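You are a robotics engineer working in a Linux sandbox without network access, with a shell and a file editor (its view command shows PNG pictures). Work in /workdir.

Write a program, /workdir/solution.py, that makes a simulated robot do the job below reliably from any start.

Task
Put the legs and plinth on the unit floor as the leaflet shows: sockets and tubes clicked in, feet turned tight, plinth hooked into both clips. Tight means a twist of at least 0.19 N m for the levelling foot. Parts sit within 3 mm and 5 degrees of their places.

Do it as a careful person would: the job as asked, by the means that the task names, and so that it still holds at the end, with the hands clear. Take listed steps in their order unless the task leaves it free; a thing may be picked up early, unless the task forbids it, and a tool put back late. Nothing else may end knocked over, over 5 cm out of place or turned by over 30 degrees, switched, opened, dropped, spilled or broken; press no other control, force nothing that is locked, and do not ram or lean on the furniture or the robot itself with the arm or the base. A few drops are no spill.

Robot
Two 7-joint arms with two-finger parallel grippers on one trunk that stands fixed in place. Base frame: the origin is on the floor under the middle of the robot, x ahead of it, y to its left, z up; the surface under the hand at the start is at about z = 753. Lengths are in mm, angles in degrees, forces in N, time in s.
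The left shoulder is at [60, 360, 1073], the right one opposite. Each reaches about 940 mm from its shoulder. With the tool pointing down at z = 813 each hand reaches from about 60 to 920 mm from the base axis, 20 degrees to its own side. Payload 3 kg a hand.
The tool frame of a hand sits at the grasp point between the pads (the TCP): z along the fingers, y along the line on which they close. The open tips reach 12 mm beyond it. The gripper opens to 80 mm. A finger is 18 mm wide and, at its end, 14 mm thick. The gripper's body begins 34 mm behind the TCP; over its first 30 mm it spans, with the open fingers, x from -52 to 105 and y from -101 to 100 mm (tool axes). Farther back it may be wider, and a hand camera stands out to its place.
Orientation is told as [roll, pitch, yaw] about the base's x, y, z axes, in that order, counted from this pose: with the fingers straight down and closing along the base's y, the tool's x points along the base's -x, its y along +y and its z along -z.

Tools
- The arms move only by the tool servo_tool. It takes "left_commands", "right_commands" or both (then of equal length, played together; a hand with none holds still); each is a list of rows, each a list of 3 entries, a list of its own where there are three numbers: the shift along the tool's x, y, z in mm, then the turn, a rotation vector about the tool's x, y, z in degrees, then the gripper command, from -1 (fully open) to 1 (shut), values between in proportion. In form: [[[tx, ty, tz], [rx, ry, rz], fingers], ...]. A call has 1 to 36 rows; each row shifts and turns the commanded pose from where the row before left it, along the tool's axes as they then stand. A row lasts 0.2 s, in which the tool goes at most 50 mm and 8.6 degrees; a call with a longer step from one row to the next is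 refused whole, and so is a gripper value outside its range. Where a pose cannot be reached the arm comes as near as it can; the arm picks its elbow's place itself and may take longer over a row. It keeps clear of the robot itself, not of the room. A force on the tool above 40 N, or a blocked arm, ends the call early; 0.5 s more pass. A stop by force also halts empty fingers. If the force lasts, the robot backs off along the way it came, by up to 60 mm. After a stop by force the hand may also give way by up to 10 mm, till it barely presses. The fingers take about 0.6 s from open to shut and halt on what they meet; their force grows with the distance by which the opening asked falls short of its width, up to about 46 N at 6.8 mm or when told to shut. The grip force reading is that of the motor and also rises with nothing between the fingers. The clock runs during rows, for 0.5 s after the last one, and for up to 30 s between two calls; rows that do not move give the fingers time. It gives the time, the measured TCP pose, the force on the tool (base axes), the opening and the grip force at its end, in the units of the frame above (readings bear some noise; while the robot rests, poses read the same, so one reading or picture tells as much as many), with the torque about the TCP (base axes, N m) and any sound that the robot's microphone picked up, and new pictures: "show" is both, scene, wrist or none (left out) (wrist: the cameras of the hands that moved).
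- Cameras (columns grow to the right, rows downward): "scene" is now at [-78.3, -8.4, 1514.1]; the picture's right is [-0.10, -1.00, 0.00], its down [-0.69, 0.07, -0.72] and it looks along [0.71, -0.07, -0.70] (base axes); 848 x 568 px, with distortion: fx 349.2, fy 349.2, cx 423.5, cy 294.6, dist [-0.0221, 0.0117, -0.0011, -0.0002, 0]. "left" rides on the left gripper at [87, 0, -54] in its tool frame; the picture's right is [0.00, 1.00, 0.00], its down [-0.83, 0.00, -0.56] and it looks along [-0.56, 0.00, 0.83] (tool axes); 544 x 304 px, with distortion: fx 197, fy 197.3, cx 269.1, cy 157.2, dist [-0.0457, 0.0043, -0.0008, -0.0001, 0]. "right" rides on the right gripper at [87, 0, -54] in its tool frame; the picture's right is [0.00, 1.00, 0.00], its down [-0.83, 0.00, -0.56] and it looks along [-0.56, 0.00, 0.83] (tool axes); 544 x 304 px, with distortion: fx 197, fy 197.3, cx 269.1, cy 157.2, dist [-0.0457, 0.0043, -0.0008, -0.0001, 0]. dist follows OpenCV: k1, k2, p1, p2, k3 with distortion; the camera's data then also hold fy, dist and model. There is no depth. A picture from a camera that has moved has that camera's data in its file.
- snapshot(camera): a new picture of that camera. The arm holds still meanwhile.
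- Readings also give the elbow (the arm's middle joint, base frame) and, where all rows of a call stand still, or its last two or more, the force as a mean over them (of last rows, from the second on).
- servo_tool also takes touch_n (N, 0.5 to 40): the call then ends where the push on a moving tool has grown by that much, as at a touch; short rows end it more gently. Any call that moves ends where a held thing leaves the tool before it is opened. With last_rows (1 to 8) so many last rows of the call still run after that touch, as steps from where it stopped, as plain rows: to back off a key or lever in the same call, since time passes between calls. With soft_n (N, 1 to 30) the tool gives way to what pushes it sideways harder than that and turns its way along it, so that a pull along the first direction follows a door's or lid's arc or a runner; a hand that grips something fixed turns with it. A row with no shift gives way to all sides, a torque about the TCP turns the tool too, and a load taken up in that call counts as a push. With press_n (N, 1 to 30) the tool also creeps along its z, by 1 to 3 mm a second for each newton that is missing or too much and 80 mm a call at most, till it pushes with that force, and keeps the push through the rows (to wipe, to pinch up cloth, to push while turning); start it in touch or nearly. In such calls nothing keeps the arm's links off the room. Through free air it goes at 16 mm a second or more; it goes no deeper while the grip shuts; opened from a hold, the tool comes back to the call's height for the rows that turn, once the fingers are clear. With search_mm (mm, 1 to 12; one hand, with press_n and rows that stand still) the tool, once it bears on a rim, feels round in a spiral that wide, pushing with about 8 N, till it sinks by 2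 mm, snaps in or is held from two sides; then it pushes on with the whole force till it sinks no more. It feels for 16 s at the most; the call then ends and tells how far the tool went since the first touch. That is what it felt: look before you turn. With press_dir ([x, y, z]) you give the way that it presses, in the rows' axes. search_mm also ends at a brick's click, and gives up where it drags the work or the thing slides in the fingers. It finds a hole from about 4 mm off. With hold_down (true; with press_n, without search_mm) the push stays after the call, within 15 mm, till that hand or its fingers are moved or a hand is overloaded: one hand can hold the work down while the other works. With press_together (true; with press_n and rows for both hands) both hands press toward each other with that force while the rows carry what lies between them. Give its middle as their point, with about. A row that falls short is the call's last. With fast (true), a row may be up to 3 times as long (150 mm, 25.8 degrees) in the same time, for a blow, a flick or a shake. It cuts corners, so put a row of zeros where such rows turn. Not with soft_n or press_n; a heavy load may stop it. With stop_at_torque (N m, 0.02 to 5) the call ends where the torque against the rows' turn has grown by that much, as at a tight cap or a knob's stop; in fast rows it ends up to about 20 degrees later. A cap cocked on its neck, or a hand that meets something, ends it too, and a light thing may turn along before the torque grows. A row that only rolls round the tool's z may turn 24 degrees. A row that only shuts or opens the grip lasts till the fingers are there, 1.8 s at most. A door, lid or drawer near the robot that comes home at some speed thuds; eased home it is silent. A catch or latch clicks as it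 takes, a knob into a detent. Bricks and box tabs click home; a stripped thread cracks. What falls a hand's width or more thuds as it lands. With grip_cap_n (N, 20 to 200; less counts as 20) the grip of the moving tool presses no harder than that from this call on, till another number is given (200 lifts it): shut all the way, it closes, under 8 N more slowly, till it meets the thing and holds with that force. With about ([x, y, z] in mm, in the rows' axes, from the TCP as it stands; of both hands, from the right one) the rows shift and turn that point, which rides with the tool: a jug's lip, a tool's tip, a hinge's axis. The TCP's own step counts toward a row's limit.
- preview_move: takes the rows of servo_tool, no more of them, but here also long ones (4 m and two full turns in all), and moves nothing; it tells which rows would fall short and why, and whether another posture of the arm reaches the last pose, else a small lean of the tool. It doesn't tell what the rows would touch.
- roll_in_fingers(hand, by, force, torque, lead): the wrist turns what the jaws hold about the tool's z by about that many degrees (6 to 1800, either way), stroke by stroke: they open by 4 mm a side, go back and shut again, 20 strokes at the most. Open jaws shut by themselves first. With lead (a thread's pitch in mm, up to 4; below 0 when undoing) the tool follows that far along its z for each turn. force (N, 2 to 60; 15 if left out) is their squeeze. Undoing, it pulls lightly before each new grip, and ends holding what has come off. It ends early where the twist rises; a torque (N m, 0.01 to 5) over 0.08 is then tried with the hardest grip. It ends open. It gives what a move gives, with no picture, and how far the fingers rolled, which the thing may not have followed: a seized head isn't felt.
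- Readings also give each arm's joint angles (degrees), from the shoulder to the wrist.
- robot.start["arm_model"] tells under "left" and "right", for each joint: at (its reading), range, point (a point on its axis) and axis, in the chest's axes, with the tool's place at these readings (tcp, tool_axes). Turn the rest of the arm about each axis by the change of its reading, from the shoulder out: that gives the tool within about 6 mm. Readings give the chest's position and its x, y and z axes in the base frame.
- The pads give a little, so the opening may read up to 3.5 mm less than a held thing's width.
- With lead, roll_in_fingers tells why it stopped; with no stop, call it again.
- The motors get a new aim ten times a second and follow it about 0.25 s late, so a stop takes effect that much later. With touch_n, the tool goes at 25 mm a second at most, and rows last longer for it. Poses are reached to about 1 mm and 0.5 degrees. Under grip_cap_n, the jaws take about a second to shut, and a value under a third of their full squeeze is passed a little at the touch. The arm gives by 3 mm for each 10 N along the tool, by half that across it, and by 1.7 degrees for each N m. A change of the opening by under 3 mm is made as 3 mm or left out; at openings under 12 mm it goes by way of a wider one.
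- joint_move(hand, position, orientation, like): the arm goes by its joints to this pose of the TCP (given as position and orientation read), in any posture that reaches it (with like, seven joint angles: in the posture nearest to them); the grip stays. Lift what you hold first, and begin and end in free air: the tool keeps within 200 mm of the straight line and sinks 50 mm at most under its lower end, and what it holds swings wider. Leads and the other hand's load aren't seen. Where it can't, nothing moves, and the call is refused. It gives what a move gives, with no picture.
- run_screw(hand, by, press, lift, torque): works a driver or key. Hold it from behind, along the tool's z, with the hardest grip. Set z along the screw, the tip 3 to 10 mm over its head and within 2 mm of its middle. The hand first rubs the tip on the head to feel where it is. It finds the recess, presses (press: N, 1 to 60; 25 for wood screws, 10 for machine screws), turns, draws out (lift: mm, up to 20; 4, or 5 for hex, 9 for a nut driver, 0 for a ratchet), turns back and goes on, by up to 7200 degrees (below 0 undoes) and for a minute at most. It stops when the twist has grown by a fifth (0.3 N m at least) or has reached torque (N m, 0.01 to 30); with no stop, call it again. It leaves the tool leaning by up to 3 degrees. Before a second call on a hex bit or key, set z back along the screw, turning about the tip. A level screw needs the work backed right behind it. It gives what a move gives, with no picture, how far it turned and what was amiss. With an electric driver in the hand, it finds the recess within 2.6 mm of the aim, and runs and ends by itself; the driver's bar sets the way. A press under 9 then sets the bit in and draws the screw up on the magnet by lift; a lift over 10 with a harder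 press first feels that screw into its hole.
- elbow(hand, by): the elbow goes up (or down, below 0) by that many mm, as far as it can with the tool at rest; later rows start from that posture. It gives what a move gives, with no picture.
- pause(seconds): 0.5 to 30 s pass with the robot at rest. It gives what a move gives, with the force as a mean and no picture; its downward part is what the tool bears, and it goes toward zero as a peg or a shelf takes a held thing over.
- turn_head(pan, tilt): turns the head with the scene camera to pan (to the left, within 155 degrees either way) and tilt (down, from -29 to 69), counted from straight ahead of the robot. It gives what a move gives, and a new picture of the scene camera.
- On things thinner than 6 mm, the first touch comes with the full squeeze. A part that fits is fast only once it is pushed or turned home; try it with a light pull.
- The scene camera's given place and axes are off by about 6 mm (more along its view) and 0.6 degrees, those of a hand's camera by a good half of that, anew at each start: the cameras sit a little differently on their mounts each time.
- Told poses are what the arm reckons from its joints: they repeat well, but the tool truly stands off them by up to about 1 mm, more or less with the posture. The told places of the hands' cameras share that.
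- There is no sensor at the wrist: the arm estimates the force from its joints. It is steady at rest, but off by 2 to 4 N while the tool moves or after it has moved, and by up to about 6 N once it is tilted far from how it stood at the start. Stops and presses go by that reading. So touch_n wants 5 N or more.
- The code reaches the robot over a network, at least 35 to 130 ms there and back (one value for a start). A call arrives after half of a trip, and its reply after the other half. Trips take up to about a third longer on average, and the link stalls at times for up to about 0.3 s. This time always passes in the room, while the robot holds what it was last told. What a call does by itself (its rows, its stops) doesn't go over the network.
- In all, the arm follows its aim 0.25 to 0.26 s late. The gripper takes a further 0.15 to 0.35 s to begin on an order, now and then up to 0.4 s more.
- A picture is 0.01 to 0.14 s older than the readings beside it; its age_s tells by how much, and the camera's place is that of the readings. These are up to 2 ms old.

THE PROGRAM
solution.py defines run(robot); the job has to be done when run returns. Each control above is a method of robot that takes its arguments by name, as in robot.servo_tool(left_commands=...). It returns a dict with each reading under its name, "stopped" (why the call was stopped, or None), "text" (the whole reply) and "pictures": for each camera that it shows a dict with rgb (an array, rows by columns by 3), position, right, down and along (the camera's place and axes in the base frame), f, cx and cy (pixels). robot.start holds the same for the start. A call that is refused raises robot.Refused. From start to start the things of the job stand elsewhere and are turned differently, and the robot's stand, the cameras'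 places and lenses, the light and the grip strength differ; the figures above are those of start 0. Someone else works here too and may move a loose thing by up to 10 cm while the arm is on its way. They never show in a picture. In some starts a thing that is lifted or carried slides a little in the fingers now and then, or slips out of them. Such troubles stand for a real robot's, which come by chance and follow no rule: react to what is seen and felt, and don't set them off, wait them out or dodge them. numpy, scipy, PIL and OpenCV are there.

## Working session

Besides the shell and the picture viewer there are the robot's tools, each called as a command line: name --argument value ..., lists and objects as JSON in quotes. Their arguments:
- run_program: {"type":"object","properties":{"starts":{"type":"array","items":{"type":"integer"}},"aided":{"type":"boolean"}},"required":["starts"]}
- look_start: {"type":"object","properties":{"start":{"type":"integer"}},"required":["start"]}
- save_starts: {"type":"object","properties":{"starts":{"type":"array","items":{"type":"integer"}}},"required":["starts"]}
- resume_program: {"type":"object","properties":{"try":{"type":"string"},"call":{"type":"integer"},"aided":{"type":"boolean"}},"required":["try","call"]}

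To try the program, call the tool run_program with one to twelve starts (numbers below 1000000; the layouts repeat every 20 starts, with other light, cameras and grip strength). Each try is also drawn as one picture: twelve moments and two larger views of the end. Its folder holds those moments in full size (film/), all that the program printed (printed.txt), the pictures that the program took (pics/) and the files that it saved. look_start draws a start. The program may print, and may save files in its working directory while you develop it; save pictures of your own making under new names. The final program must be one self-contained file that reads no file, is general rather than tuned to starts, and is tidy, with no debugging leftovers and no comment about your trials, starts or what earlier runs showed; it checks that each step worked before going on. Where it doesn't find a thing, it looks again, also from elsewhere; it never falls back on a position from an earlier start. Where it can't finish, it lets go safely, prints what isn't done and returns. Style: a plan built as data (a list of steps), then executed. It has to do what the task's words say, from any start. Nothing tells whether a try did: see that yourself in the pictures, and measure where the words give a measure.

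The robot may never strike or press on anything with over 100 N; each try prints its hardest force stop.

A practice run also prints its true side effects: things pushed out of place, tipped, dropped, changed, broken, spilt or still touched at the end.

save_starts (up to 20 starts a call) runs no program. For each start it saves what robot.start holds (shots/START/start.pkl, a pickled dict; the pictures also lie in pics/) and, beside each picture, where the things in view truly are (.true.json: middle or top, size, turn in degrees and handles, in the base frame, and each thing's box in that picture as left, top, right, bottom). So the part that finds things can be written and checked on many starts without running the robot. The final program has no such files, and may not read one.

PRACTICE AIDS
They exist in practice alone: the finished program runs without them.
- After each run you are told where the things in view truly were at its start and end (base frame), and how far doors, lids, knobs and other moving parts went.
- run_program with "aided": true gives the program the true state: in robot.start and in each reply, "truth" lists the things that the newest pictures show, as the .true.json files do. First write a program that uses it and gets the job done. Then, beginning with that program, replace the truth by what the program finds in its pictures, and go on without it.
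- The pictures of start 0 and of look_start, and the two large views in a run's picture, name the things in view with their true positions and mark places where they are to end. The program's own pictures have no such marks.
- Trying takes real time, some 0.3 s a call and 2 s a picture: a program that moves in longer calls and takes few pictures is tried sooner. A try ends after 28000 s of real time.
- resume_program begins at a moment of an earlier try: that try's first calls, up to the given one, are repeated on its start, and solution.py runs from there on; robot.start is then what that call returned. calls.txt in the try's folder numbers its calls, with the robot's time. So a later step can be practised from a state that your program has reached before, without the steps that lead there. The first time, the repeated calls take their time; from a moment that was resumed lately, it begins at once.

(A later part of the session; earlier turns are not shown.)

```bash
cd /workdir && cat src/50_moves.py src/60_steps.py
```

```text
# ---------------------------------------------------------------------------- taking and putting

HOVER = 36.0                                        # how high over a part or a place the hand stops to look
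FREE_SPOTS = ((-14, 0, 0), (-60, 0, 0), (30, 0, 0), (-14, 45, 0), (-14, -45, 0))    # on the floor, between the legs


@dataclass
class Move:
    arm: Arm
    part: Body
    grip: Grip
    goal: np.ndarray                                # the pose that the part is taken to
    fits: bool                                      # that pose is its place, not a rest on the floor

    def is_possible(self):
        pick = [] if self.arm.held else [self.part.pose @ self.grip.pose]
        return self.arm.cell.use(self.arm).can_reach(*pick, self.goal @ self.grip.pose)


def rests(cell, shape):
    """Poses on the floor in which a part can wait for a new grip, with their costs: the more upright the better."""
    return [(tilt / 3 + index / 2 + (0 if shape.round else abs(wrap(yaw)) / 15),
             shape.resting(spot, tilt, yaw + heading(cell.floor.pose[:3, 0])))
            for index, spot in enumerate(carry(cell.floor.pose, FREE_SPOTS)) for tilt in shape.tilts for yaw in ALL_ROUND]


def moves(cell, parts, others, seats=None):
    """The ways to take one of the parts to one of the seats, or else to a rest, that have room among the others.

    The least awkward ones come first."""
    goals = [(0, seat) for seat in seats] if seats else rests(cell, parts[0].shape)
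    options, roomy = [], {}
    for arm, part in itertools.product(cell.arms, parts):
        usable = [arm.grip] if arm.held is part else [] if cell.other(arm).held is part else part.shape.grips
        usable = [grip for grip in usable if grip.fits or not seats]
        holds = np.array([grip.pose for grip in usable]).reshape(-1, 4, 4)
        picks, puts = part.pose @ holds, np.array([pose for _, pose in goals]) @ holds[:, None]
        level = np.abs(picks[:, 2, 1]) < 0.2        # the fingers close level
        taking = np.where(arm.held is part, 0, np.where(level, arm.strain(picks), np.inf))
        costs = taking[:, None] + arm.strain(puts) + [cost for cost, _ in goals]
        options += [(costs[i, j], Move(arm, part, usable[i], goals[j][1], bool(seats)))
                    for i, j in np.argwhere(np.isfinite(costs))]

    def has_room(move, pose, bodies):
        key = (move.arm, move.grip.opening, pose.round(1).tobytes(), len(bodies))
        if key not in roomy:
            roomy[key] = move.arm.room([shifted(pose, Z * rise) for rise in (0, 18, 36, 60)], move.grip.opening, bodies) > 7
        return roomy[key]

    for _, move in sorted(options, key=lambda option: option[0]):
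        part, pick = move.part, move.part.pose @ move.grip.pose
        bodies = [body for body in others if body is not part]
        can_take = move.arm.held is part or (has_room(move, pick, bodies + [part]) and
                                             all(max(map(length, difference(pick, tried))) > 20 for tried in cell.missed))
        if can_take and has_room(move, move.goal @ move.grip.pose, bodies):
            if clearance(carry(move.goal, part.shape.surface), [body for body in bodies if body in cell.loose]) > 2:
                yield move


def choose_move(cell, parts, seats):
    """Straight to a seat if a grip suits both ends of the way; else to a rest from which one does; else to any rest."""
    others, leads_on = cell.boards + cell.things, {}

    def helps(move):
        key = move.goal.tobytes()
        if key not in leads_on:
            leads_on[key] = len(leads_on) < 40 and any(moves(cell, [move.part.at(move.goal)],
                                                             [body for body in others if body is not move.part], seats))
        return leads_on[key]

    for candidates in (moves(cell, parts, others, seats),
                       filter(helps, itertools.islice(moves(cell, parts, others), 400)),
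                       moves(cell, parts, others)):
        move = next(filter(Move.is_possible, itertools.islice(candidates, 40)), None)
        if move:
            return move


def take(cell, move):
    """Looks whether the part is still there, grips it and lifts it."""
    arm, part, grip = cell.use(move.arm), move.part, move.grip
    cell.in_work = part
    arm.set_opening(grip.opening)
    arm.travel(shifted(part.pose @ grip.pose, Z * HOVER))
    seen = cell.measure(part, [arm.look()])
    if seen is None or length(part.at(seen).middle - part.middle) > 8:
        cell.lose(part, f"the {part.shape.name} is no longer where it was")
    part.pose = cell.taken_from = seen
    pick = seen @ grip.pose
    cell.missed.append(pick)
    arm.glide(shifted(pick, Z * (HOVER - 8)), pick, row_mm=12)
    arm.set_opening(0)
    if abs(arm.read("opening") - grip.width) > 3.5:
        arm.set_opening(grip.opening)
        cell.lose(part, f"the fingers did not get hold of the {part.shape.name}")
    cell.missed.clear()
    slid = difference(pick, arm.pose)[0] * (1, 0, 1)            # closing fingers leave no error along their own line
    arm.held, arm.grip, part.ground = part, replace(grip, pose=grip.pose @ frame(slid)), -np.inf
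    arm.glide(shifted(arm.aim, Z * HOVER))


def measure_grip(cell, arm, views):
    """Sees how the held part lies in the fingers: it may have slid along them or tipped between them."""
    part, tool = arm.held, arm.pose
    axes = axes_along(tool[:3, 1], np.cross(part.pose[:3, 2], tool[:3, 1]))
    guesses = [part.at(tool @ frame(axes=turn(Y, tip)) @ inverse(arm.grip.pose)) for tip in (0, -12, 12)]
    seen, quality = best_match(guesses, cell.sights(part, views), 10, (4, 4, 1.5, 0, 5, 5), axes)
    if quality < CONFIRMED:
        raise Trouble(f"cannot see how the {part.shape.name} lies in the hand")
    if part.shape is not PLINTH and angle_between(seen.pose[:3, 2], part.pose[:3, 2]) < 4:
        seen, _ = best_match([part.at(part.pose)], cell.sights(part, views), 10, (4, 4, 1.5, 0, 5, 0), axes)
    part.pose, arm.grip = seen.pose, replace(arm.grip, pose=inverse(seen.pose) @ tool)


def release(arm):
    arm.ease()
    arm.held = None
    arm.set_opening(arm.grip.opening)
    arm.glide(shifted(arm.aim, Z * HOVER))


def lay_down(cell, move):
    arm = move.arm
    arm.travel(shifted(move.goal @ arm.grip.pose, Z * HOVER))
    arm.glide(shifted(move.goal @ arm.grip.pose, Z * 10))
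    arm.feel(14)
    move.part.ground = cell.levels[0]
    move.part.pose[2, 3] = move.goal[2, 3]
    release(arm)


def fetch(cell, shape, seats):
    """Takes a part for one of these poses, if need be by way of rests on the floor, and returns its last move."""
    cell.search([np.r_[part.middle[:2], cell.levels[0]] for part in cell.lost])
    for _ in range(5):
        parts = [part for part in cell.loose if part.shape is shape]
        move = choose_move(cell, [cell.in_work], seats) if cell.in_work in parts else None
        if not move and not any(arm.held for arm in cell.arms):
            move = choose_move(cell, parts, seats)
        if not move:
            raise Trouble(f"there is no way to take a {shape.name} to its place")
        if not move.arm.held:
            take(cell, move)
        if move.fits:
            return move
        lay_down(cell, move)
    raise Trouble(f"no grip on the {shape.name} suits its place")


# ---------------------------------------------------------------------------- the steps

TAKES = {TUBE: SOCKET, CLIP: TUBE, FOOT: TUBE}      # what each part goes into or onto
EYE_LEAD = 20                   # a clip starts turned back by this much, since its leg turns once the foot is tight
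THREAD, PITCH = 1440, 3.0       # the foot's thread: degrees from first bite to its end, mm a turn
TIGHT = 0.19                    # N m
FOOT_GRIP = FOOT.grips[0]


def offer(cell, shape, corner, yaw=0):
    """Brings a part to just above its place, lined up by one picture of both. Returns the arm."""
    seat = spun(cell.seat(shape, corner), yaw)
    move = fetch(cell, shape, [spun(seat, spin) for spin in ALL_ROUND] if shape.round else [seat])
    arm = move.arm
    taker = cell.fitted[TAKES[shape], corner] if shape in TAKES else Body(HOLE, seat)
    arm.travel(shifted(move.goal @ arm.grip.pose, Z * (shape.entry + (16 if shape in TAKES else 44))))
    views = [arm.look()]
    measure_grip(cell, arm, views)
    seen = cell.measure(taker, views, 4, (3, 3, 0, 0, 0, 0))
    goal = shifted(move.goal, 0 if seen is None else (seen - taker.pose)[:3, 3]) @ arm.grip.pose
    arm.glide(shifted(goal, Z * (shape.entry + 12)), shifted(goal, Z * (shape.entry + 4)))
    arm.heard = ""
    return arm


def above_seat(cell, part, corner):
    return part.pose[2, 3] - cell.seat(part.shape, corner)[2, 3]


def leave(cell, arm, corner, rise=0.0):
    """Lets go of a part and looks whether it stays in its place, or by that rise above it."""
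    part = arm.held
    release(arm)
    seat = shifted(cell.seat(part.shape, corner), Z * rise)
    part.pose = frame(seat[:3, 3], turn(Z, heading(part.pose[:3, 0])))
    for stations in ((), CLOSE_BY):
        views = arm.look_round(part.middle, stations) or [arm.look()]
        seen = cell.measure(part, views, 4, (3, 3, 3, 0, 0, 5))
        if seen is not None and length((seen - seat)[:3, 3]) < 5:
            part.pose = frame(seat[:3, 3], seen[:3, :3])
            cell.loose.remove(part)
            cell.fitted[part.shape, corner] = part
            return
    cell.lose(part, f"the {part.shape.name} is not in its place")


def click_in(cell, shape, corner):
    arm = offer(cell, shape, corner)
    arm.press(30, search_mm=6)
    for push in (lambda: arm.press(30, (STILL,) * 6), lambda: arm.feel(15, 40)):
        if "snap" not in arm.heard and above_seat(cell, arm.held, corner) < shape.entry - 3:
            push()
    if "snap" not in arm.heard:
        raise Trouble(f"the {shape.name} did not click in")
    leave(cell, arm, corner)


def slip_on_clip(cell, corner):
    arm = offer(cell, CLIP, corner, EYE_LEAD)
    for force in (10, 20):
        if above_seat(cell, arm.held, corner) > 3:
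            arm.press(force, search_mm=6)
    if above_seat(cell, arm.held, corner) > 5:
        raise Trouble("the clip did not slide down to the collar")
    leave(cell, arm, corner)


def start_foot(cell, corner):
    arm, on_thread = offer(cell, FOOT, corner), THREAD / 360 * PITCH
    arm.feel(FOOT.entry)
    if above_seat(cell, arm.held, corner) > on_thread + 6:
        arm.press(8, search_mm=6)
    if above_seat(cell, arm.held, corner) > on_thread + 6:
        raise Trouble("the foot did not go into its tube")
    leave(cell, arm, corner, on_thread)


def stroke(cell, arm, corner, degrees, force):
    """Grips a foot and turns it clockwise under a push. Tells the twist felt at the end."""
    foot, (low, high) = cell.fitted[FOOT, corner], arm.twist_range
    twist = np.clip(arm.twist(arm.aim), low, high - degrees)
    arm.roll(twist - arm.twist(arm.aim))
    arm.glide(arm.posed(carry(foot.pose, FOOT_GRIP.pose[:3, 3]), twist=twist))
    arm.set_opening(0)
    if abs(arm.read("opening") - FOOT_GRIP.width) > 3.5:
        arm.set_opening(FOOT_GRIP.opening)
        raise Trouble("the fingers did not get hold of the foot")
    arm.press(force)
    slack = arm.read("moment")[2]
    stopped = arm.roll(degrees, press_n=force)
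    felt = arm.read("moment")[2] - slack
    cell.turned[corner] += arm.twist(arm.pose) - twist
    foot.pose[2, 3] = cell.seat(FOOT, corner)[2, 3] + max(0, THREAD - cell.turned[corner]) / 360 * PITCH
    arm.ease()
    arm.set_opening(FOOT_GRIP.opening)
    if stopped:
        raise Trouble(f"the turn of the foot was stopped ({stopped})")
    return felt


def eye_heading(cell, arm, corner):
    """Looks past the foot at the clip, and tells how far its eye is turned back from the plinth's side."""
    clip, front = cell.fitted[CLIP, corner], cell.floor.pose[:3, 0]
    facing = np.clip(arm.twist(frame(arm.aim[:3, 3], axes_along(-Z, clip.pose[:3, 0]))), *arm.twist_range)
    for twist in (facing, *np.linspace(*arm.twist_range, 4)):
        arm.roll(twist - arm.twist(arm.aim))
        guesses = [clip.at(spun(clip.pose, yaw)) for yaw in range(0, 360, 10)]
        seen, quality = best_match(guesses, cell.sights(clip, [arm.look()]), 3, (3, 3, 0, 0, 0, 10))
        if quality > CONFIRMED and angle_between(seen.pose[:3, 0], arm.pose[:3, 0]) < 100:
            clip.pose = frame(clip.pose[:3, 3], seen.pose[:3, :3])
            return wrap(heading(clip.pose[:3, 0]) - heading(front))
    raise Trouble("cannot see the clip's eye")


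def tighten(cell, corner):
    """Screws a foot down, and on till its leg turns along: under a firm push that takes twice the twist asked for."""
    foot = cell.fitted[FOOT, corner]
    arm = cell.nearest_arm(foot.middle)
    arm.set_opening(FOOT_GRIP.opening)
    arm.travel(arm.posed(carry(foot.pose, FOOT_GRIP.pose[:3, 3] + Z * HOVER)))
    arm.glide(shifted(arm.aim, -Z * HOVER), row_mm=12)
    while cell.turned[corner] < THREAD - 50:
        stroke(cell, arm, corner, min(285, THREAD - 30 - cell.turned[corner]), 12)
    if (CLIP, corner) in cell.fitted:
        lacking = (eye_heading(cell, arm, corner) - EYE_LEAD / 2) % 360 + EYE_LEAD / 2
        for _ in range(20):
            stroke(cell, arm, corner, min(285, lacking), 25)
            lacking = (eye_heading(cell, arm, corner) + 2) % 360 - 2
            if lacking < 1.5:
                break
        else:
            raise Trouble("the clip's eye does not come round to the plinth's side")
    else:
        for k in range(5):
            stroke(cell, arm, corner, 30, 25)
    arm.glide(shifted(arm.aim, Z * HOVER))
    seen = cell.measure(foot, [arm.look()], 6, (3, 3, 6, 0, 0, 0))
    if seen is None or above_seat(cell, foot.at(seen), corner) > 4:
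        raise Trouble("the foot has not gone down")


def hook_plinth(cell):
    move = fetch(cell, PLINTH, [cell.seat(PLINTH, "front")])
    arm, watcher, plinth = move.arm, cell.other(move.arm), move.part
    arm.travel(shifted(move.goal @ arm.grip.pose, Z * (PLINTH.entry + 12)))
    views = watcher.look_round(move.goal[:3, 3] + (-20, watcher.side * 70, 60), ((220, 10, -60), (220, 10, 0), (220, 10, 60), (220, 10, 120)))
    measure_grip(cell, arm, views)
    arm.glide(shifted(move.goal @ arm.grip.pose, Z * (PLINTH.entry + 4)))
    watcher.look()
    arm.feel(PLINTH.entry + 10)
    watcher.look()
    if above_seat(cell, plinth, "front") > 4:
        raise Trouble("the plinth's pins did not go into the eyes")
    watcher.park()
    leave(cell, arm, "front")


def clear_hands(cell):
    for arm in cell.arms:
        arm.park()


# ---------------------------------------------------------------------------- the plan

TRIES = 5


@dataclass
class Step:
    text: str
    action: callable
    arguments: tuple = ()


PLAN = [Step("find the unit floor", find_floor),
        Step("find the parts", find_parts),
        *(Step(f"click in the {corner} socket", click_in, (SOCKET, corner)) for corner in HOLES),
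        *(Step(f"click in the {corner} tube", click_in, (TUBE, corner)) for corner in HOLES),
        *(Step(f"slip a clip onto the {corner} tube", slip_on_clip, (corner,)) for corner in PINS),
        *(step for corner in HOLES for step in (Step(f"set the {corner} foot into its tube", start_foot, (corner,)),
                                                Step(f"turn the {corner} foot tight", tighten, (corner,)))),
        Step("hook the plinth into both clips", hook_plinth),
        Step("take the hands clear", clear_hands)]


def back_off(cell):
    """After a trouble: no push stays on, empty fingers open, and both hands rise out of the work."""
    for arm in cell.arms:
        arm.ease()
        if not arm.held:
            arm.set_opening(max(arm.asked_opening, arm.read("opening") + 16))
        arm.aim = arm.pose
        if arm.aim[2, 3] < ROUGH_LEVEL + 180:
            arm.glide(shifted(arm.aim, Z * 45), row_mm=12)


def let_go(cell):
    """Lays down what is held, on the floor or else where it came from."""
    for arm in cell.arms:
        if arm.held:
            back = Move(arm, arm.held, arm.grip, cell.taken_from, fits=False)
            lay_down(cell, next(moves(cell, [arm.held], cell.boards + cell.things), back))


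def attempt(cell, step):
    for count in range(TRIES):
        try:
            if count:
                back_off(cell)
            step.action(cell, *step.arguments)
            return True
        except (Trouble, cell.robot.Refused) as trouble:
            print(f"Trying to {step.text}: {trouble}.")
    return False


def run(robot):
    cell = Cell(robot)
    for index, step in enumerate(PLAN):
        if not attempt(cell, step):
            attempt(cell, Step("let go", let_go))
            attempt(cell, PLAN[-1])
            print("Not done: " + "; ".join(step.text for step in PLAN[index:-1]) + ".")
            return
    print("Done: sockets and tubes clicked in, feet tight, plinth hooked into both clips.")
```

```bash
cd /workdir && cat dev/trace.py dev/lg.sh dev/mk.sh dev/data.py dev/tplan.py; ls runs | tail -30; nproc
```

```text
# ---- dev only
import pickle, time, traceback
def say(*a):
    with open('log.txt','a') as f: print(*[np.round(x,2).tolist() if isinstance(x,(np.ndarray,float,np.floating)) else x for x in a],file=f)
class Traced:
    """dev proxy: logs every call and keeps every picture"""
    def __init__(s,robot):
        s.r=robot; s.start=robot.start; s.Refused=robot.Refused; s.n=0; s.last=robot.start; s.truth=None
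        pickle.dump(robot.start,open('start.pkl','wb'))
    def __getattr__(s,name):
        def call(**k):
            l=getattr(s.r,name)(**k); s.n+=1
            if name=='servo_tool':
                h='left' if 'left_commands' in k else 'right'; s.last=l
                extra=[x[:110] for x in l["text"].split('\n') if not x.startswith(('left_','right_','chest','head','time','pictures','stops so')) and 'joints allow' not in x]
                o={a:b for a,b in k.items() if a!='press_dir' and 'commands' not in a}
                say(f"  #{s.n} {l['time']} {h[0]}{len(k[h+'_commands'])} {o or ''} p={l[h+'_position']} o={l[h+'_orientation']} F={l[h+'_contact_force']} Mz={l[h+'_moment'][2]} op={l[h+'_opening']} q467={[l[h+'_joint angles'][i] for i in (3,5,6)]} {extra or ''}".replace(', ',','))
            if name=='preview_move' and 'short' in l['text']: say(f'  #{s.n} preview',l['text'][:150])
            for cam,p in (l.get('pictures') or {}).items():
                pickle.dump(dict(pic=p,cam=cam,reading={a:b for a,b in s.last.items() if a not in('pictures','arm_model')},truth=l.get('truth')),open(f'v{s.n:04d}_{cam}.pkl','wb')); say(f'  #{s.n} picture {cam}')
                s.truth=l.get('truth')
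            return l
        return call
NAME={'socket':'leg socket','tube':'leg tube','foot':'levelling foot','clip':'plinth clip','plinth':'plinth board'}
def describe(b):
    out=f"{b.shape.name} {b.middle.round(1).tolist()} tilt {b.tilt:.0f} yaw {heading(b.pose[:3,0]):.1f}"
    T=[t for t in (R.truth or []) if t['name']==NAME.get(b.shape.name)]
    if T:
        t=min(T,key=lambda t:length(t['centre']-b.middle)); out+=f" ERR {(b.middle-t['centre']).round(1).tolist()} ttilt {t['tilt']}"+('' if b.shape.round else f" tyaw {wrap(t['yaw']+90)}")
    return out
def traced(name,show):
    f=globals()[name]
    def g(*a,**k):
        t=time.process_time(); r=f(*a,**k); show(r,a,time.process_time()-t); return r
    globals()[name]=g
import sys as _sys
def _bm(r,a,t):
    who=_sys._getframe(2).f_code.co_name
    if who not in('calibrate','find'): say('    MATCH',who,_sys._getframe(3).f_code.co_name,describe(r[0]),f'q {r[1]:.2f}')
traced('best_match',_bm)
traced('find',lambda r,a,t:[say('    FIND',[s.name for s in a[0]],len(r),f'{t:.1f}s')]+[say('       ',describe(b),f'q {q:.2f} g {b.ground:.0f}') for q,b in r])
traced('choose_move',lambda r,a,t:say('    MOVE',r and ('fit' if r.fits else f'rest {r.goal[:3,3].round()} {angle_between(r.goal[:3,2],Z):.0f}'),f'{t:.1f}s',r and (r.arm.name,describe(r.part),r.grip.pose[:3,3].round().tolist(),'pitch',round(angle_between(r.grip.pose[:3,2],-Z)),'twists',[round(float(r.arm.twist(p@r.grip.pose))) for p in(r.part.pose,r.goal)],'spare',[round(float(r.arm.spare_reach(p@r.grip.pose))) for p in(r.part.pose,r.goal)])))
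traced('stroke',lambda r,a,t:say('    STROKE',a[2],a[3],a[4],'felt',r,'turned',a[0].turned[a[2]]))
traced('calibrate',lambda r,a,t:say('    CAL',a[1].pose[:3,3],heading(a[1].pose[:3,0])))
_attempt=attempt
def attempt(cell,step):
    say('STEP',step.text,'#',R.n); ok=_attempt(cell,step)
    try: pickle.dump({'cams':{a.name:(a.camera.white,a.camera.fix) for a in cell.arms},'floor':cell.floor.pose},open('cams.pkl','wb'))
    except Exception: pass
    return ok
_print=print
def print(*a,**k):
    if not k: say('TROUBLE',*a); a=(f'#{R.n}',)+tuple(str(x)[:200] for x in a)
    _print(*a,**k)
_run=run
def run(robot):
    global R
    R=Traced(robot)
    try: _run(R)
    except Exception: say(traceback.format_exc()); raise
#!/bin/sh
# lg.sh RUN FROM TO : log between two patterns without call lines
sed -n "/$2/,/$3/p" /workdir/runs/$1/log.txt | grep -v "^  #" | sed 's/MATCH //; s/measure_grip/grip/; s/ ttilt/ tt/; s/^ *//' | cut -c1-${4:-190}
#!/bin/sh
# dev/mk.sh [trace] [extra files]
cd /workdir; cat src/*.py > solution.py
if [ "$1" = trace ]; then shift; cat dev/trace.py "$@" >> solution.py; fi
python3 -c "import ast;ast.parse(open('solution.py').read())"; wc -l solution.py
import sys,glob,pickle,re,numpy as np,cv2
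def build(*files):
    g={'__name__':'sol'}; import types
    m=types.ModuleType('sol'); sys.modules['sol']=m
    for f in files: exec(compile(open('/workdir/'+f).read(),f,'exec'),m.__dict__)
    return m
def shots(run,cam=None):
    out=[]
    for f in sorted(glob.glob(f'/workdir/runs/{run}/v*_*.pkl')):
        if cam and not f.endswith(cam+'.pkl'): continue
        d=pickle.load(open(f,'rb')); d['n']=int(f.split('/v')[-1][:4]); out.append(d)
    return out
def save(name,im): cv2.imwrite('/workdir/pics/'+name+'.png',im[...,::-1] if im.ndim==3 else im)
def hcat(ims):
    h=max(i.shape[0] for i in ims); return np.hstack([np.pad(i,((0,h-i.shape[0]),(0,3),(0,0))) for i in ims])
def vcat(ims):
    w=max(i.shape[1] for i in ims); return np.vstack([np.pad(i,((0,3),(0,w-i.shape[1]),(0,0))) for i in ims])
def tile(ims,n): return vcat([hcat(ims[k:k+n]) for k in range(0,len(ims),n)])
np.set_printoptions(precision=2,suppress=True,linewidth=170)
def mkview(m,d,cam):
    r=d['reading']; h=d['cam']; F=()
    if h!='scene':
        P=m.frame(r[h+'_position'],m.Rotation.from_euler('xyz',r[h+'_orientation'],degrees=True).as_matrix()@m.FINGERS_DOWN)
        F=[m.carry(P,f) for c in m.FINGER_OUTLINES for f in m.both_fingers(c,r[h+'_opening'])]
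    v=m.View(d['pic'],cam,F)
    if h!='scene': v.tool=P
    return v
def draw(m,sight,bodies,k=1,crop=None,flip=True,gamma=.75):
    v=sight.view; im=(255*np.clip(v.rgb/v.camera.white*.85,0,1)**gamma).astype(np.uint8)
    im[sight.cover<=0]=im[sight.cover<=0]*[1,.8,1]
    im=cv2.resize(im,None,fx=k,fy=k,interpolation=cv2.INTER_CUBIC)
    for b in bodies:
        P,n=sight.outline(b); uv,sh=sight.shows(P)
        for p,s in zip(uv,sh):
            if abs(p).max()<3000: cv2.circle(im,tuple(np.round((p+.5)*k-.5).astype(int).tolist()),1 if k>2 else 0,(0,255,0) if s else (0,0,255),-1)
    if crop:
        c=(v.project(bodies[0].middle)[0]*k).astype(int); im=np.pad(im,((crop,crop),(crop,crop),(0,0))); c=np.clip(c,0,[im.shape[1]-2*crop,im.shape[0]-2*crop]); im=im[c[1]:c[1]+2*crop,c[0]:c[0]+2*crop]
    return np.ascontiguousarray(im[::-1,::-1] if flip else im)
from data import *
import time
m=build(*sorted(f[9:] for f in glob.glob('/workdir/src/*.py'))); globals().update({k:v for k,v in m.__dict__.items() if k[0]!='_'})
class Fake:
    start=pickle.load(open('/workdir/shots/0/start.pkl','rb'))
    def preview_move(s,**k): assert len(list(k.values())[0])<=36; return {'text':'ok'}
def mkcell():
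    c=Cell(Fake()); c.floor=Body(FLOOR,frame((720,-60,758))); c.boards=[c.floor]; c.add_board((-3000,-3000,-100),(3000,3000,-18)); c.add_board((-165,210,-18),(180,400,0)); c.add_board((-165,-425,-18),(175,-200,0))
    c.fixtures=[Body(LEAFLET,LEAFLET.resting(np.array([1020,-60,740.]),27,10))]+[Body(CLAMP,frame((712,y,740),turn(Z,90))) for y in(100,-220)]
    c.loose=[Body(PLINTH,frame((725,-459.5,758),turn(Z,-90)))]+[Body(CLIP,frame((x,y,758),turn(Z,a))) for x,y,a in((620,-395,-31),(820,-364,21))]
    for i in range(4):
        x=600+85*i; c.loose+=[Body(SOCKET,frame((x,202,758))),Body(FOOT,frame((x,292,743))),Body(TUBE,frame((x,-300,748)))]
    return c
def show(r,t): return r and f"{r.arm.name} {r.part.middle.round()} tilt {r.part.tilt:.0f}->{angle_between(r.goal[:3,2],Z):.0f} at {r.goal[:3,3].round()} grip {r.grip.pose[:3,3].round()} pitch {angle_between(r.grip.pose[:3,2],-Z):.0f} twist {[round(float(r.arm.twist(p@r.grip.pose))) for p in(r.part.pose,r.goal)]} spare {[round(float(r.arm.spare_reach(p@r.grip.pose))) for p in(r.part.pose,r.goal)]} {t:.1f}s"
def do(c,shape,corner,parts=None,v=True):
    seat=spun(c.seat(shape,corner),20 if shape is CLIP else 0); parts=parts or [p for p in c.loose if p.shape is shape]
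    for k in range(5):
        t=time.time(); r=choose_move(c,parts,[spun(seat,a) for a in(ALL_ROUND if shape.round else[0])])
        if v: print(shape.name,corner,r and r.fits,show(r,time.time()-t))
        if not r: return 'X'
        r.part.pose=r.goal; parts=[r.part]
        if r.fits: c.loose.remove(r.part); c.fitted[shape,corner]=r.part; return k
    return 'L'
if __name__=='__main__':
    c=mkcell()
    for shape,cs in((SOCKET,HOLES),(TUBE,HOLES),(CLIP,PINS),(FOOT,HOLES),(PLINTH,['front'])):
        for k in cs: do(c,shape,k)
002_start1
003_start0
004_start0
005_start0
006_start0
007_start0
008_start0
009_start0
010_start0
011_start2
012_start0
012_start1
012_start3
012_start4
013_start12
013_start13
013_start15
013_start17
013_start18
013_start7
014_start0
014_start1
015_start0
015_start1
2
```

View /workdir/start0/pics/000_scene.png

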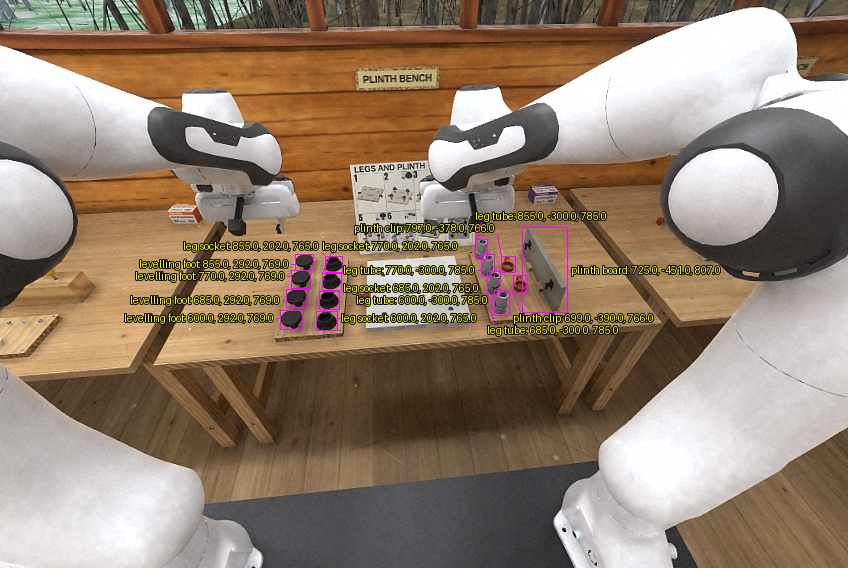

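```bash
cd /workdir && dev/lg.sh 015_start1 "STEP slip a clip onto the front left" "STEP set the back right" 200
```

```text
STEP slip a clip onto the front left tube # 205
MOVE fit 0.0s ('right', 'clip [628.4, -371.4, 768.3] tilt 0 yaw -29.0 ERR [-0.6, 1.6, 2.3] tt 0 tyaw -29.0', [0.0, 0.0, 17.0], 'pitch', 15, 'twists', [51, 27], 'spare', [272, 16])
measure take clip [627.8, -372.2, 768.3] tilt 0 yaw -28.6 ERR [-1.2, 0.8, 2.3] tt 0 tyaw -29.0 q 0.81
grip offer clip [809.6, 42.7, 861.0] tilt 2 yaw 16.8 ERR [4.6, -0.3, -0.0] tt 4 tyaw 20.0 q 0.74
grip offer clip [813.1, 42.8, 859.7] tilt 0 yaw 17.3 ERR [8.1, -0.2, -1.3] tt 4 tyaw 20.0 q 0.69
measure offer tube [791.8, 39.3, 803.3] tilt 0 yaw 31.3 ERR [-1.2, 0.3, 1.3] tt 1 q 0.71
measure leave clip [803.5, 43.1, 810.1] tilt 0 yaw 20.5 ERR [-0.5, 0.1, 2.1] tt 0 tyaw 23.0 q 0.75
STEP slip a clip onto the front right tube # 221
MOVE rest [737. -62. 760.] 0 0.3s ('right', 'clip [735.1, -371.6, 768.3] tilt 0 yaw 5.3 ERR [-0.9, 1.4, 2.3] tt 0 tyaw 6.0', [-18.0, 0.0, 17.0], 'pitch', 0, 'twists', [83, 99], 'spare', [156, 79])
measure take clip [735.2, -372.4, 768.3] tilt 0 yaw 5.8 ERR [-0.8, 0.6, 2.3] tt 0 tyaw 6.0 q 0.85
MOVE fit 0.0s ('right', 'clip [749.0, -59.7, 768.1] tilt 0 yaw 14.5 ERR [-55.0, -102.7, -39.9] tt 0 tyaw 23.0', [0.0, 0.0, 17.0], 'pitch', 0, 'twists', [24, 11], 'spare', [62, 47])
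measure take clip [748.6, -57.6, 768.1] tilt 0 yaw 18.4 ERR [0.6, 0.4, 2.1] tt 0 tyaw 19.0 q 0.87
grip offer clip [805.4, -152.7, 863.7] tilt 1 yaw 19.3 ERR [1.4, 0.3, 1.7] tt 0 tyaw 19.0 q 0.76
grip offer clip [804.7, -152.7, 864.2] tilt 0 yaw 19.1 ERR [0.7, 0.3, 2.2] tt 0 tyaw 19.0 q 0.74
measure offer tube [793.3, -156.3, 803.3] tilt 0 yaw 0.9 ERR [0.3, 0.7, 1.3] tt 2 q 0.71
measure leave clip [802.2, -153.9, 810.1] tilt 0 yaw 19.4 ERR [0.2, 0.1, 1.1] tt 1 tyaw 20.0 q 0.67
STEP set the front right foot into its tube # 250
MOVE fit 0.0s ('right', 'foot [600.1, 292.1, 771.8] tilt 0 yaw -1.4 ERR [0.1, 0.1, 2.8] tt 0', [0.0, 0.0, 50.0], 'pitch', 20, 'twists', [8, 1], 'spare', [16, 112])
measure take foot [599.9, 292.4, 771.8] tilt 0 yaw 2.3 ERR [-0.1, 0.4, 2.8] tt 0 q 0.73
grip offer foot [787.0, -157.4, 882.9] tilt 2 yaw -31.9 ERR [-3.0, -0.4, 2.9] tt 0 q 0.72
grip offer foot [791.5, -156.3, 881.6] tilt 0 yaw -32.2 ERR [1.5, 0.7, 1.6] tt 0 q 0.69
measure offer tube [789.1, -157.4, 803.3] tilt 0 yaw 0.9 ERR [-1.9, 0.6, 1.3] tt 1 q 0.51
measure leave foot [783.7, -160.7, 851.5] tilt 0 yaw -30.8 ERR [-2.3, -0.7, 2.5] tt 4 q 0.64
measure leave foot [784.5, -159.7, 850.8] tilt 0 yaw -26.5 ERR [-1.5, 0.3, 1.8] tt 4 q 0.78
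TROUBLE Trying to set the front right foot into its tube: the foot is not in its place.
FIND ['foot'] 1 0.9s
foot [785.1, -159.0, 850.1] tilt 3 yaw -109.9 ERR [-0.9, 1.0, 1.1] tt 4 q 0.81 g 760
FIND ['foot'] 1 0.1s
foot [784.9, -158.4, 850.3] tilt 4 yaw -92.1 ERR [-1.1, 1.6, 1.3] tt 4 q 0.84 g 760
MOVE fit 0.0s ('right', 'foot [784.9, -158.4, 850.3] tilt 4 yaw -92.1 ERR [-1.1, 1.6, 1.3] tt 4', [0.0, 0.0, 50.0], 'pitch', 0, 'twists', [1, 1], 'spare', [59, 49])
measure take foot [786.1, -158.8, 850.3] tilt 4 yaw -94.3 ERR [0.1, 1.2, 1.3] tt 4 q 0.78
grip offer foot [798.6, -155.3, 878.5] tilt 10 yaw -95.1 ERR [7.6, 3.7, -2.5] tt 4 q 0.58
measure offer tube [796.0, -153.4, 803.3] tilt 0 yaw 0.9 ERR [3.0, 7.6, -31.7] tt 4 q 0.27
TROUBLE Trying to set the front right foot into its tube: the foot did not go into its tube.
MOVE fit 0.0s ('right', 'foot [784.2, -154.4, 910.0] tilt 0 yaw -91.0 ERR [-6.8, 4.6, 29.0] tt 4', [1.0, -4.0, 55.0], 'pitch', 10, 'twists', [-3, 40], 'spare', [19, 27])
grip offer foot [789.3, -155.9, 884.4] tilt 1 yaw -138.9 ERR [5.3, -0.9, -2.6] tt 6 q 0.61
grip offer foot [790.1, -156.1, 883.6] tilt 0 yaw -136.8 ERR [6.1, -1.1, -3.4] tt 6 q 0.62
measure offer tube [787.3, -159.3, 803.3] tilt 0 yaw 0.9 ERR [8.3, -5.3, -37.7] tt 6 q 0.30
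TROUBLE Trying to set the front right foot into its tube: the foot did not go into its tube.
MOVE fit 0.0s ('right', 'foot [795.5, -154.2, 910.1] tilt 0 yaw -135.8 ERR [11.5, 0.8, 23.1] tt 6', [2.0, -2.0, 55.0], 'pitch', 9, 'twists', [40, 38], 'spare', [17, 27])
grip offer foot [784.6, -155.1, 888.0] tilt 8 yaw -130.8 ERR [0.6, 0.9, 2.0] tt 6 q 0.57
measure offer tube [797.8, -157.3, 803.3] tilt 0 yaw 0.9 ERR [18.8, -2.3, -37.7] tt 6 q 0.34
measure leave foot [791.6, -157.4, 849.1] tilt 0 yaw -134.7 ERR [0.6, 0.6, 0.1] tt 0 q 0.80
STEP turn the front right foot tight # 320
STROKE front right 285 12 felt 0.11 turned 284.73
STROKE front right 285 12 felt -0.03 turned 569.71
STROKE front right 285 12 felt -0.02 turned 854.61
STROKE front right 285 12 felt 0.09 turned 1139.34
STROKE front right 270.66 12 felt 0.1 turned 1410.01
eye_heading tighten clip [803.6, -154.2, 810.3] tilt 0 yaw 7.7 ERR [-1.4, 2.8, 1.3] tt 1 tyaw 8.0 q 0.73
STROKE front right 285 25 felt 0.04 turned 1694.81
eye_heading tighten clip [781.2, -162.2, 810.3] tilt 0 yaw -143.4 ERR [-23.8, -4.2, 2.3] tt 0 tyaw 2.0 q 0.61
eye_heading tighten clip [803.7, -154.8, 810.3] tilt 0 yaw 1.4 ERR [-1.3, 3.2, 2.3] tt 0 tyaw 2.0 q 0.77
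STROKE front right 1.71 25 felt -0.04 turned 1696.24
eye_heading tighten clip [804.2, -155.1, 810.3] tilt 0 yaw 2.1 ERR [-0.8, 2.9, 2.3] tt 0 tyaw 2.0 q 0.72
STROKE front right 2.48 25 felt 0.09 turned 1698.6
eye_heading tighten clip [804.0, -154.7, 810.3] tilt 0 yaw 0.8 ERR [-1.0, 3.3, 2.3] tt 0 tyaw 1.0 q 0.74
measure tighten foot [790.9, -154.4, 836.5] tilt 0 yaw -134.7 ERR [-1.1, 3.6, 1.5] tt 0 q 0.77
STEP set the back right foot into its tube # 392
```

```bash
cd /workdir && ls runs/015_start1 | grep -v pkl; ls runs/015_start1/pics | head -5; ls pics | tail -30; cat runs/015_start1/printed.txt
```

```text
calls.txt
film
film.png
log.txt
pics
printed.txt
solution.py
000_left.json
000_left.png
000_right.json
000_right.png
000_scene.json
all_scene.png
m1.png
#125 Trying to click in the front right tube: the right arm was stopped on its way (stopped in row 3 (right hand): the held thing left the tool; the commanded pose is now the measured one).
#127 Trying to click in the front right tube: the tube slipped out of the right hand.
#273 Trying to set the front right foot into its tube: the foot is not in its place.
#302 Trying to set the front right foot into its tube: the foot did not go into its tube.
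#310 Trying to set the front right foot into its tube: the foot did not go into its tube.
#710 Done: sockets and tubes clicked in, feet tight, plinth hooked into both clips.
```

```bash
cd /workdir && sed -n '/STEP set the front right foot/,/STEP turn the front right/p' runs/015_start1/log.txt | grep "^  #" | cut -c1-260 | sed -n '1,24p;44,75p'
```

```text
  #252 461.1 r1  p=[790.5,-158.9,856.1] o=[0.3,-0.8,5.0] F=[1.4,0.4,1.1] Mz=0.0 op=71.8 q467=[71.0,56.5,5.4] 
  #253 465.9 r21  p=[599.2,292.8,830.6] o=[0.1,-20.0,43.4] F=[0.5,1.5,0.7] Mz=-0.01 op=71.8 q467=[55.0,38.9,9.0] 
  #254 picture right
  #255 467.6 r5  p=[598.8,293.0,795.0] o=[0.0,-20.0,47.3] F=[-0.5,-0.6,0.3] Mz=0.15 op=71.8 q467=[51.7,37.3,4.5] 
  #256 469.4 r1  p=[598.8,293.0,795.0] o=[0.0,-20.0,47.3] F=[0.4,-0.5,0.1] Mz=0.18 op=53.4 q467=[51.8,37.2,4.5] 
  #257 470.6 r3  p=[599.0,293.2,831.0] o=[0.0,-20.0,47.3] F=[0.3,0.8,-0.9] Mz=0.17 op=53.4 q467=[55.1,38.7,4.5] 
  #258 475.6 r22  p=[790.5,-157.2,905.1] o=[0.0,-20.0,14.7] F=[-0.4,0.4,1.2] Mz=0.13 op=53.4 q467=[92.5,28.5,-5.4] 
  #259 picture right
  #260 477.1 r3  p=[787.8,-157.6,894.3] o=[-0.1,-20.0,16.6] F=[0.0,-0.6,-1.1] Mz=0.17 op=53.4 q467=[93.3,27.1,-7.8] 
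  #261 478.5 r7 {'touch_n': 7} p=[788.3,-157.9,888.0] o=[-0.2,-20.4,16.7] F=[1.4,1.6,0.1] Mz=0.04 op=53.4 q467=[93.4,25.9,-7.9] ['stopped in row 4 (right hand): the force on the tool changed by as much as was asked; the commanded pose now l']
  #262 497.3 r3 {'press_n': 8,'search_mm': 6} p=[785.4,-160.7,873.7] o=[0.4,-21.1,17.3] F=[7.2,3.8,9.6] Mz=0.12 op=53.3 q467=[94.7,23.1,-9.6] ['the right tool went since the first touch: [-3.3,-3.0,0.6]']
  #263 498.9 r5 {'press_n': 1} p=[784.4,-160.7,873.9] o=[0.4,-20.6,17.3] F=[7.7,3.4,0.5] Mz=0.08 op=53.3 q467=[94.7,23.7,-9.4] 
  #264 500.7 r1  p=[784.4,-160.6,873.7] o=[0.4,-20.6,17.4] F=[1.2,0.3,-0.3] Mz=0.11 op=72.3 q467=[94.6,23.8,-9.4] 
  #265 501.7 r2  p=[783.2,-162.6,908.7] o=[0.0,-20.0,17.5] F=[0.6,1.1,0.4] Mz=0.08 op=72.3 q467=[95.0,27.7,-8.5] 
  #266 502.7 r2  p=[784.4,-160.7,909.8] o=[0.4,-20.6,17.4] F=[1.1,0.9,-1.0] Mz=0.05 op=72.3 q467=[95.0,27.0,-8.7] 
  #267 picture right
  #269 506.0 r12  p=[773.5,-153.3,967.4] o=[-8.8,-5.0,75.8] F=[0.9,-0.2,0.1] Mz=0.13 op=72.3 q467=[86.4,48.6,-57.9] 
  #270 picture right
  #272 510.6 r19  p=[778.0,-170.0,967.8] o=[8.9,-5.0,-44.9] F=[-0.6,1.7,-0.5] Mz=0.05 op=72.3 q467=[86.0,49.6,51.4] 
  #273 picture right
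  #274 511.6 l1  p=[420.2,600.0,1023.3] o=[-0.1,0.0,33.5] F=[0.5,0.9,0.0] Mz=-0.16 op=80.0 q467=[144.0,52.3,-1.6] 
  #275 512.6 r1  p=[778.0,-170.1,967.8] o=[8.8,-5.0,-44.9] F=[-0.6,1.8,-0.6] Mz=0.05 op=80.0 q467=[86.0,49.6,51.3] 
  #277 514.1 r4  p=[734.1,-139.0,975.3] o=[9.4,-3.5,-54.9] F=[1.2,0.9,0.2] Mz=0.27 op=80.0 q467=[95.6,46.6,65.0] 
  #278 picture right
  #303 560.2 r5 {'press_n': 1} p=[780.4,-155.8,893.4] o=[1.0,9.5,19.1] F=[-0.5,0.1,0.1] Mz=0.17 op=53.4 q467=[55.4,77.8,-5.8] 
  #304 561.8 r5  p=[780.0,-155.8,938.7] o=[0.9,9.4,19.1] F=[-1.2,0.4,-0.6] Mz=0.1 op=53.4 q467=[53.0,82.5,-5.5] 
  #306 564.4 r9  p=[786.9,-155.6,911.7] o=[0.8,9.3,-25.6] F=[2.2,0.9,0.5] Mz=0.28 op=53.4 q467=[57.6,75.8,34.2] 
  #307 picture right
  #308 565.9 r3  p=[787.7,-157.1,899.3] o=[0.9,9.3,-24.6] F=[-0.2,-0.8,-0.1] Mz=0.16 op=53.4 q467=[57.6,74.9,33.1] 
  #309 567.3 r7 {'touch_n': 7} p=[787.9,-157.3,892.2] o=[0.8,9.3,-24.6] F=[1.1,0.3,0.5] Mz=0.26 op=53.4 q467=[57.7,74.3,33.0] ['stopped in row 4 (right hand): the force on the tool changed by as much as was asked; the commanded pose now l']
  #310 584.5 r3 {'press_n': 8,'search_mm': 6} p=[792.0,-153.5,892.0] o=[1.1,9.4,-24.5] F=[-0.4,1.1,7.9] Mz=0.26 op=53.3 q467=[54.6,75.5,33.5] ['the right tool went since the first touch: [4.2,3.9,-0.1]']
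  #311 586.1 r5 {'press_n': 1} p=[792.0,-154.0,892.6] o=[0.8,9.3,-24.6] F=[-1.0,-0.6,0.4] Mz=0.18 op=53.3 q467=[54.6,75.6,33.7] 
  #312 587.7 r5  p=[792.2,-153.8,938.2] o=[0.8,9.3,-24.6] F=[1.1,1.7,-0.9] Mz=0.09 op=53.3 q467=[52.1,80.3,34.4] 
  #314 589.0 r3  p=[787.8,-156.6,910.9] o=[0.9,9.3,-24.1] F=[1.3,0.9,-3.0] Mz=0.22 op=53.3 q467=[56.9,76.1,33.2] 
  #315 picture right
  #316 590.7 r4  p=[791.0,-158.0,893.8] o=[2.0,1.5,-28.2] F=[0.9,-1.9,-1.0] Mz=0.05 op=53.3 q467=[69.4,61.3,37.1] 
  #317 592.5 r7 {'touch_n': 7} p=[791.4,-156.9,873.8] o=[1.8,1.3,-28.2] F=[1.2,-0.9,1.0] Mz=0.1 op=53.3 q467=[69.3,59.6,37.1] ['stopped in row 6 (right hand): the force on the tool changed by as much as was asked; the commanded pose now l']
  #318 593.7 r1  p=[791.5,-157.8,873.7] o=[1.8,1.3,-28.2] F=[-0.5,0.8,1.0] Mz=0.08 op=72.3 q467=[69.4,59.6,37.1] 
  #319 594.7 r2  p=[792.0,-157.3,910.5] o=[1.8,1.3,-28.2] F=[0.7,0.0,1.5] Mz=0.16 op=72.3 q467=[68.7,63.0,37.5] 
  #320 picture right
```

```bash
cd /workdir && dev/lg.sh 015_start1 "STEP set the back right" "STEP take the hands" 170 | grep -v "STROKE.* 12 felt"
```

```text
STEP set the back right foot into its tube # 392
MOVE fit 0.0s ('left', 'foot [685.7, 291.7, 771.8] tilt 0 yaw -2.5 ERR [0.7, -0.3, 2.8] tt 0', [0.0, 0.0, 50.0], 'pitch', 0, 'twists', [-4, 3], 'spare', [173, 46])
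measure take foot [685.7, 290.8, 771.8] tilt 0 yaw -4.7 ERR [0.7, -1.2, 2.8] tt 0 q 0.74
grip offer foot [620.0, -157.3, 882.7] tilt 1 yaw -39.8 ERR [1.0, -2.3, 1.7] tt 1 q 0.67
grip offer foot [619.4, -156.7, 883.3] tilt 0 yaw -47.4 ERR [0.4, -1.7, 2.3] tt 1 q 0.68
measure offer tube [619.8, -158.2, 803.3] tilt 0 yaw 30.8 ERR [-0.2, -0.2, 2.3] tt 0 q 0.74
measure leave foot [619.4, -158.9, 850.0] tilt 0 yaw -46.7 ERR [-0.6, -0.9, 3.0] tt 0 q 0.78
STEP turn the back right foot tight # 409
STROKE back right 30 25 felt 0.27 turned 1439.67
STROKE back right 30 25 felt 0.46 turned 1469.27
STROKE back right 30 25 felt 0.15 turned 1498.19
STROKE back right 30 25 felt 0.51 turned 1527.6
STROKE back right 30 25 felt 0.43 turned 1557.32
measure tighten foot [618.6, -157.4, 836.1] tilt 0 yaw -46.7 ERR [-1.4, 0.6, 1.1] tt 0 q 0.75
STEP set the back left foot into its tube # 489
MOVE fit 0.0s ('left', 'foot [771.3, 291.2, 771.8] tilt 0 yaw -2.5 ERR [1.3, -0.8, 2.8] tt 0', [0.0, 0.0, 50.0], 'pitch', 0, 'twists', [-3, 1], 'spare', [89, 162])
measure take foot [770.5, 290.6, 771.8] tilt 0 yaw -5.2 ERR [0.5, -1.4, 2.8] tt 0 q 0.78
grip offer foot [618.1, 38.6, 883.0] tilt 2 yaw -31.5 ERR [-0.9, -0.4, 4.0] tt 1 q 0.67
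grip offer foot [619.5, 37.8, 882.0] tilt 0 yaw -32.2 ERR [0.5, -1.2, 3.0] tt 1 q 0.69
measure offer tube [619.6, 37.3, 803.3] tilt 0 yaw 14.3 ERR [-0.4, -0.7, 2.3] tt 0 q 0.76
measure leave foot [619.2, 36.8, 849.5] tilt 0 yaw -31.5 ERR [-0.8, -1.2, 2.5] tt 0 q 0.79
STEP turn the back left foot tight # 503
STROKE back left 30 25 felt 0.12 turned 1439.62
STROKE back left 30 25 felt 0.15 turned 1469.24
STROKE back left 30 25 felt 0.24 turned 1498.89
STROKE back left 30 25 felt 0.35 turned 1528.25
STROKE back left 30 25 felt 0.13 turned 1557.61
measure tighten foot [624.4, 37.9, 838.5] tilt 0 yaw -31.5 ERR [3.4, -1.1, 2.5] tt 1 q 0.80
STEP set the front left foot into its tube # 582
MOVE fit 0.0s ('left', 'foot [857.1, 290.7, 771.8] tilt 0 yaw 1.9 ERR [2.1, -1.3, 2.8] tt 0', [0.0, 0.0, 50.0], 'pitch', 10, 'twists', [-7, 7], 'spare', [36, 41])
measure take foot [855.4, 290.4, 771.8] tilt 0 yaw -0.5 ERR [0.4, -1.6, 2.8] tt 0 q 0.79
grip offer foot [792.9, 36.4, 882.4] tilt 1 yaw -22.3 ERR [1.9, -2.6, 2.4] tt 2 q 0.71
grip offer foot [790.8, 38.3, 883.5] tilt 0 yaw -31.9 ERR [-0.2, -0.7, 3.5] tt 2 q 0.61
measure offer tube [791.4, 37.7, 803.3] tilt 0 yaw 31.3 ERR [-0.6, -0.3, 2.3] tt 0 q 0.66
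measure leave foot [789.9, 36.7, 850.3] tilt 0 yaw -32.5 ERR [-1.1, -1.3, 3.3] tt 1 q 0.73
STEP turn the front left foot tight # 596
eye_heading tighten clip [804.8, 41.3, 810.3] tilt 0 yaw 18.3 ERR [0.8, -0.7, 2.3] tt 1 tyaw 19.0 q 0.77
STROKE front left 18.62 25 felt 0.07 turned 1428.06
eye_heading tighten clip [805.7, 41.4, 810.3] tilt 0 yaw 16.8 ERR [1.7, -0.6, 2.3] tt 0 tyaw 18.0 q 0.75
STROKE front left 17.19 25 felt 0.27 turned 1445.0
eye_heading tighten clip [806.3, 40.9, 810.3] tilt 0 yaw 14.0 ERR [1.3, -0.1, 2.3] tt 1 tyaw 14.0 q 0.79
STROKE front left 14.34 25 felt 0.41 turned 1459.04
eye_heading tighten clip [806.7, 38.8, 810.3] tilt 0 yaw 4.2 ERR [1.7, -0.2, 2.3] tt 1 tyaw 4.0 q 0.78
STROKE front left 4.5 25 felt 0.23 turned 1462.78
eye_heading tighten clip [783.7, 31.1, 810.3] tilt 0 yaw -145.4 ERR [-21.3, -6.9, 1.3] tt 1 tyaw 0.0 q 0.65
eye_heading tighten clip [806.8, 37.1, 810.3] tilt 0 yaw -0.7 ERR [1.8, -0.9, 1.3] tt 1 tyaw 0.0 q 0.80
measure tighten foot [795.0, 36.5, 837.9] tilt 0 yaw -32.5 ERR [2.0, -2.5, 1.9] tt 1 q 0.79
STEP hook the plinth into both clips # 677
MOVE fit 0.0s ('right', 'plinth [724.7, -449.8, 809.3] tilt 0 yaw -90.1 ERR [-0.3, 1.2, 2.3] tt 0 tyaw -90.0', [0.0, -62.0, 94.0], 'pitch', 30, 'twists', [-13, -83], 'spa
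measure take plinth [720.3, -450.5, 809.3] tilt 0 yaw -90.0 ERR [-4.7, 0.5, 2.3] tt 0 tyaw -90.0 q 0.56
grip hook_plinth plinth [842.9, -55.8, 833.8] tilt 0 yaw -0.6 ERR [0.9, -0.8, 1.8] tt 0 tyaw 0.0 q 0.67
measure leave plinth [842.5, -56.4, 808.3] tilt 0 yaw -0.3 ERR [1.5, 2.6, 1.3] tt 0 tyaw 0.0 q 0.63
STEP take the hands clear # 709
```

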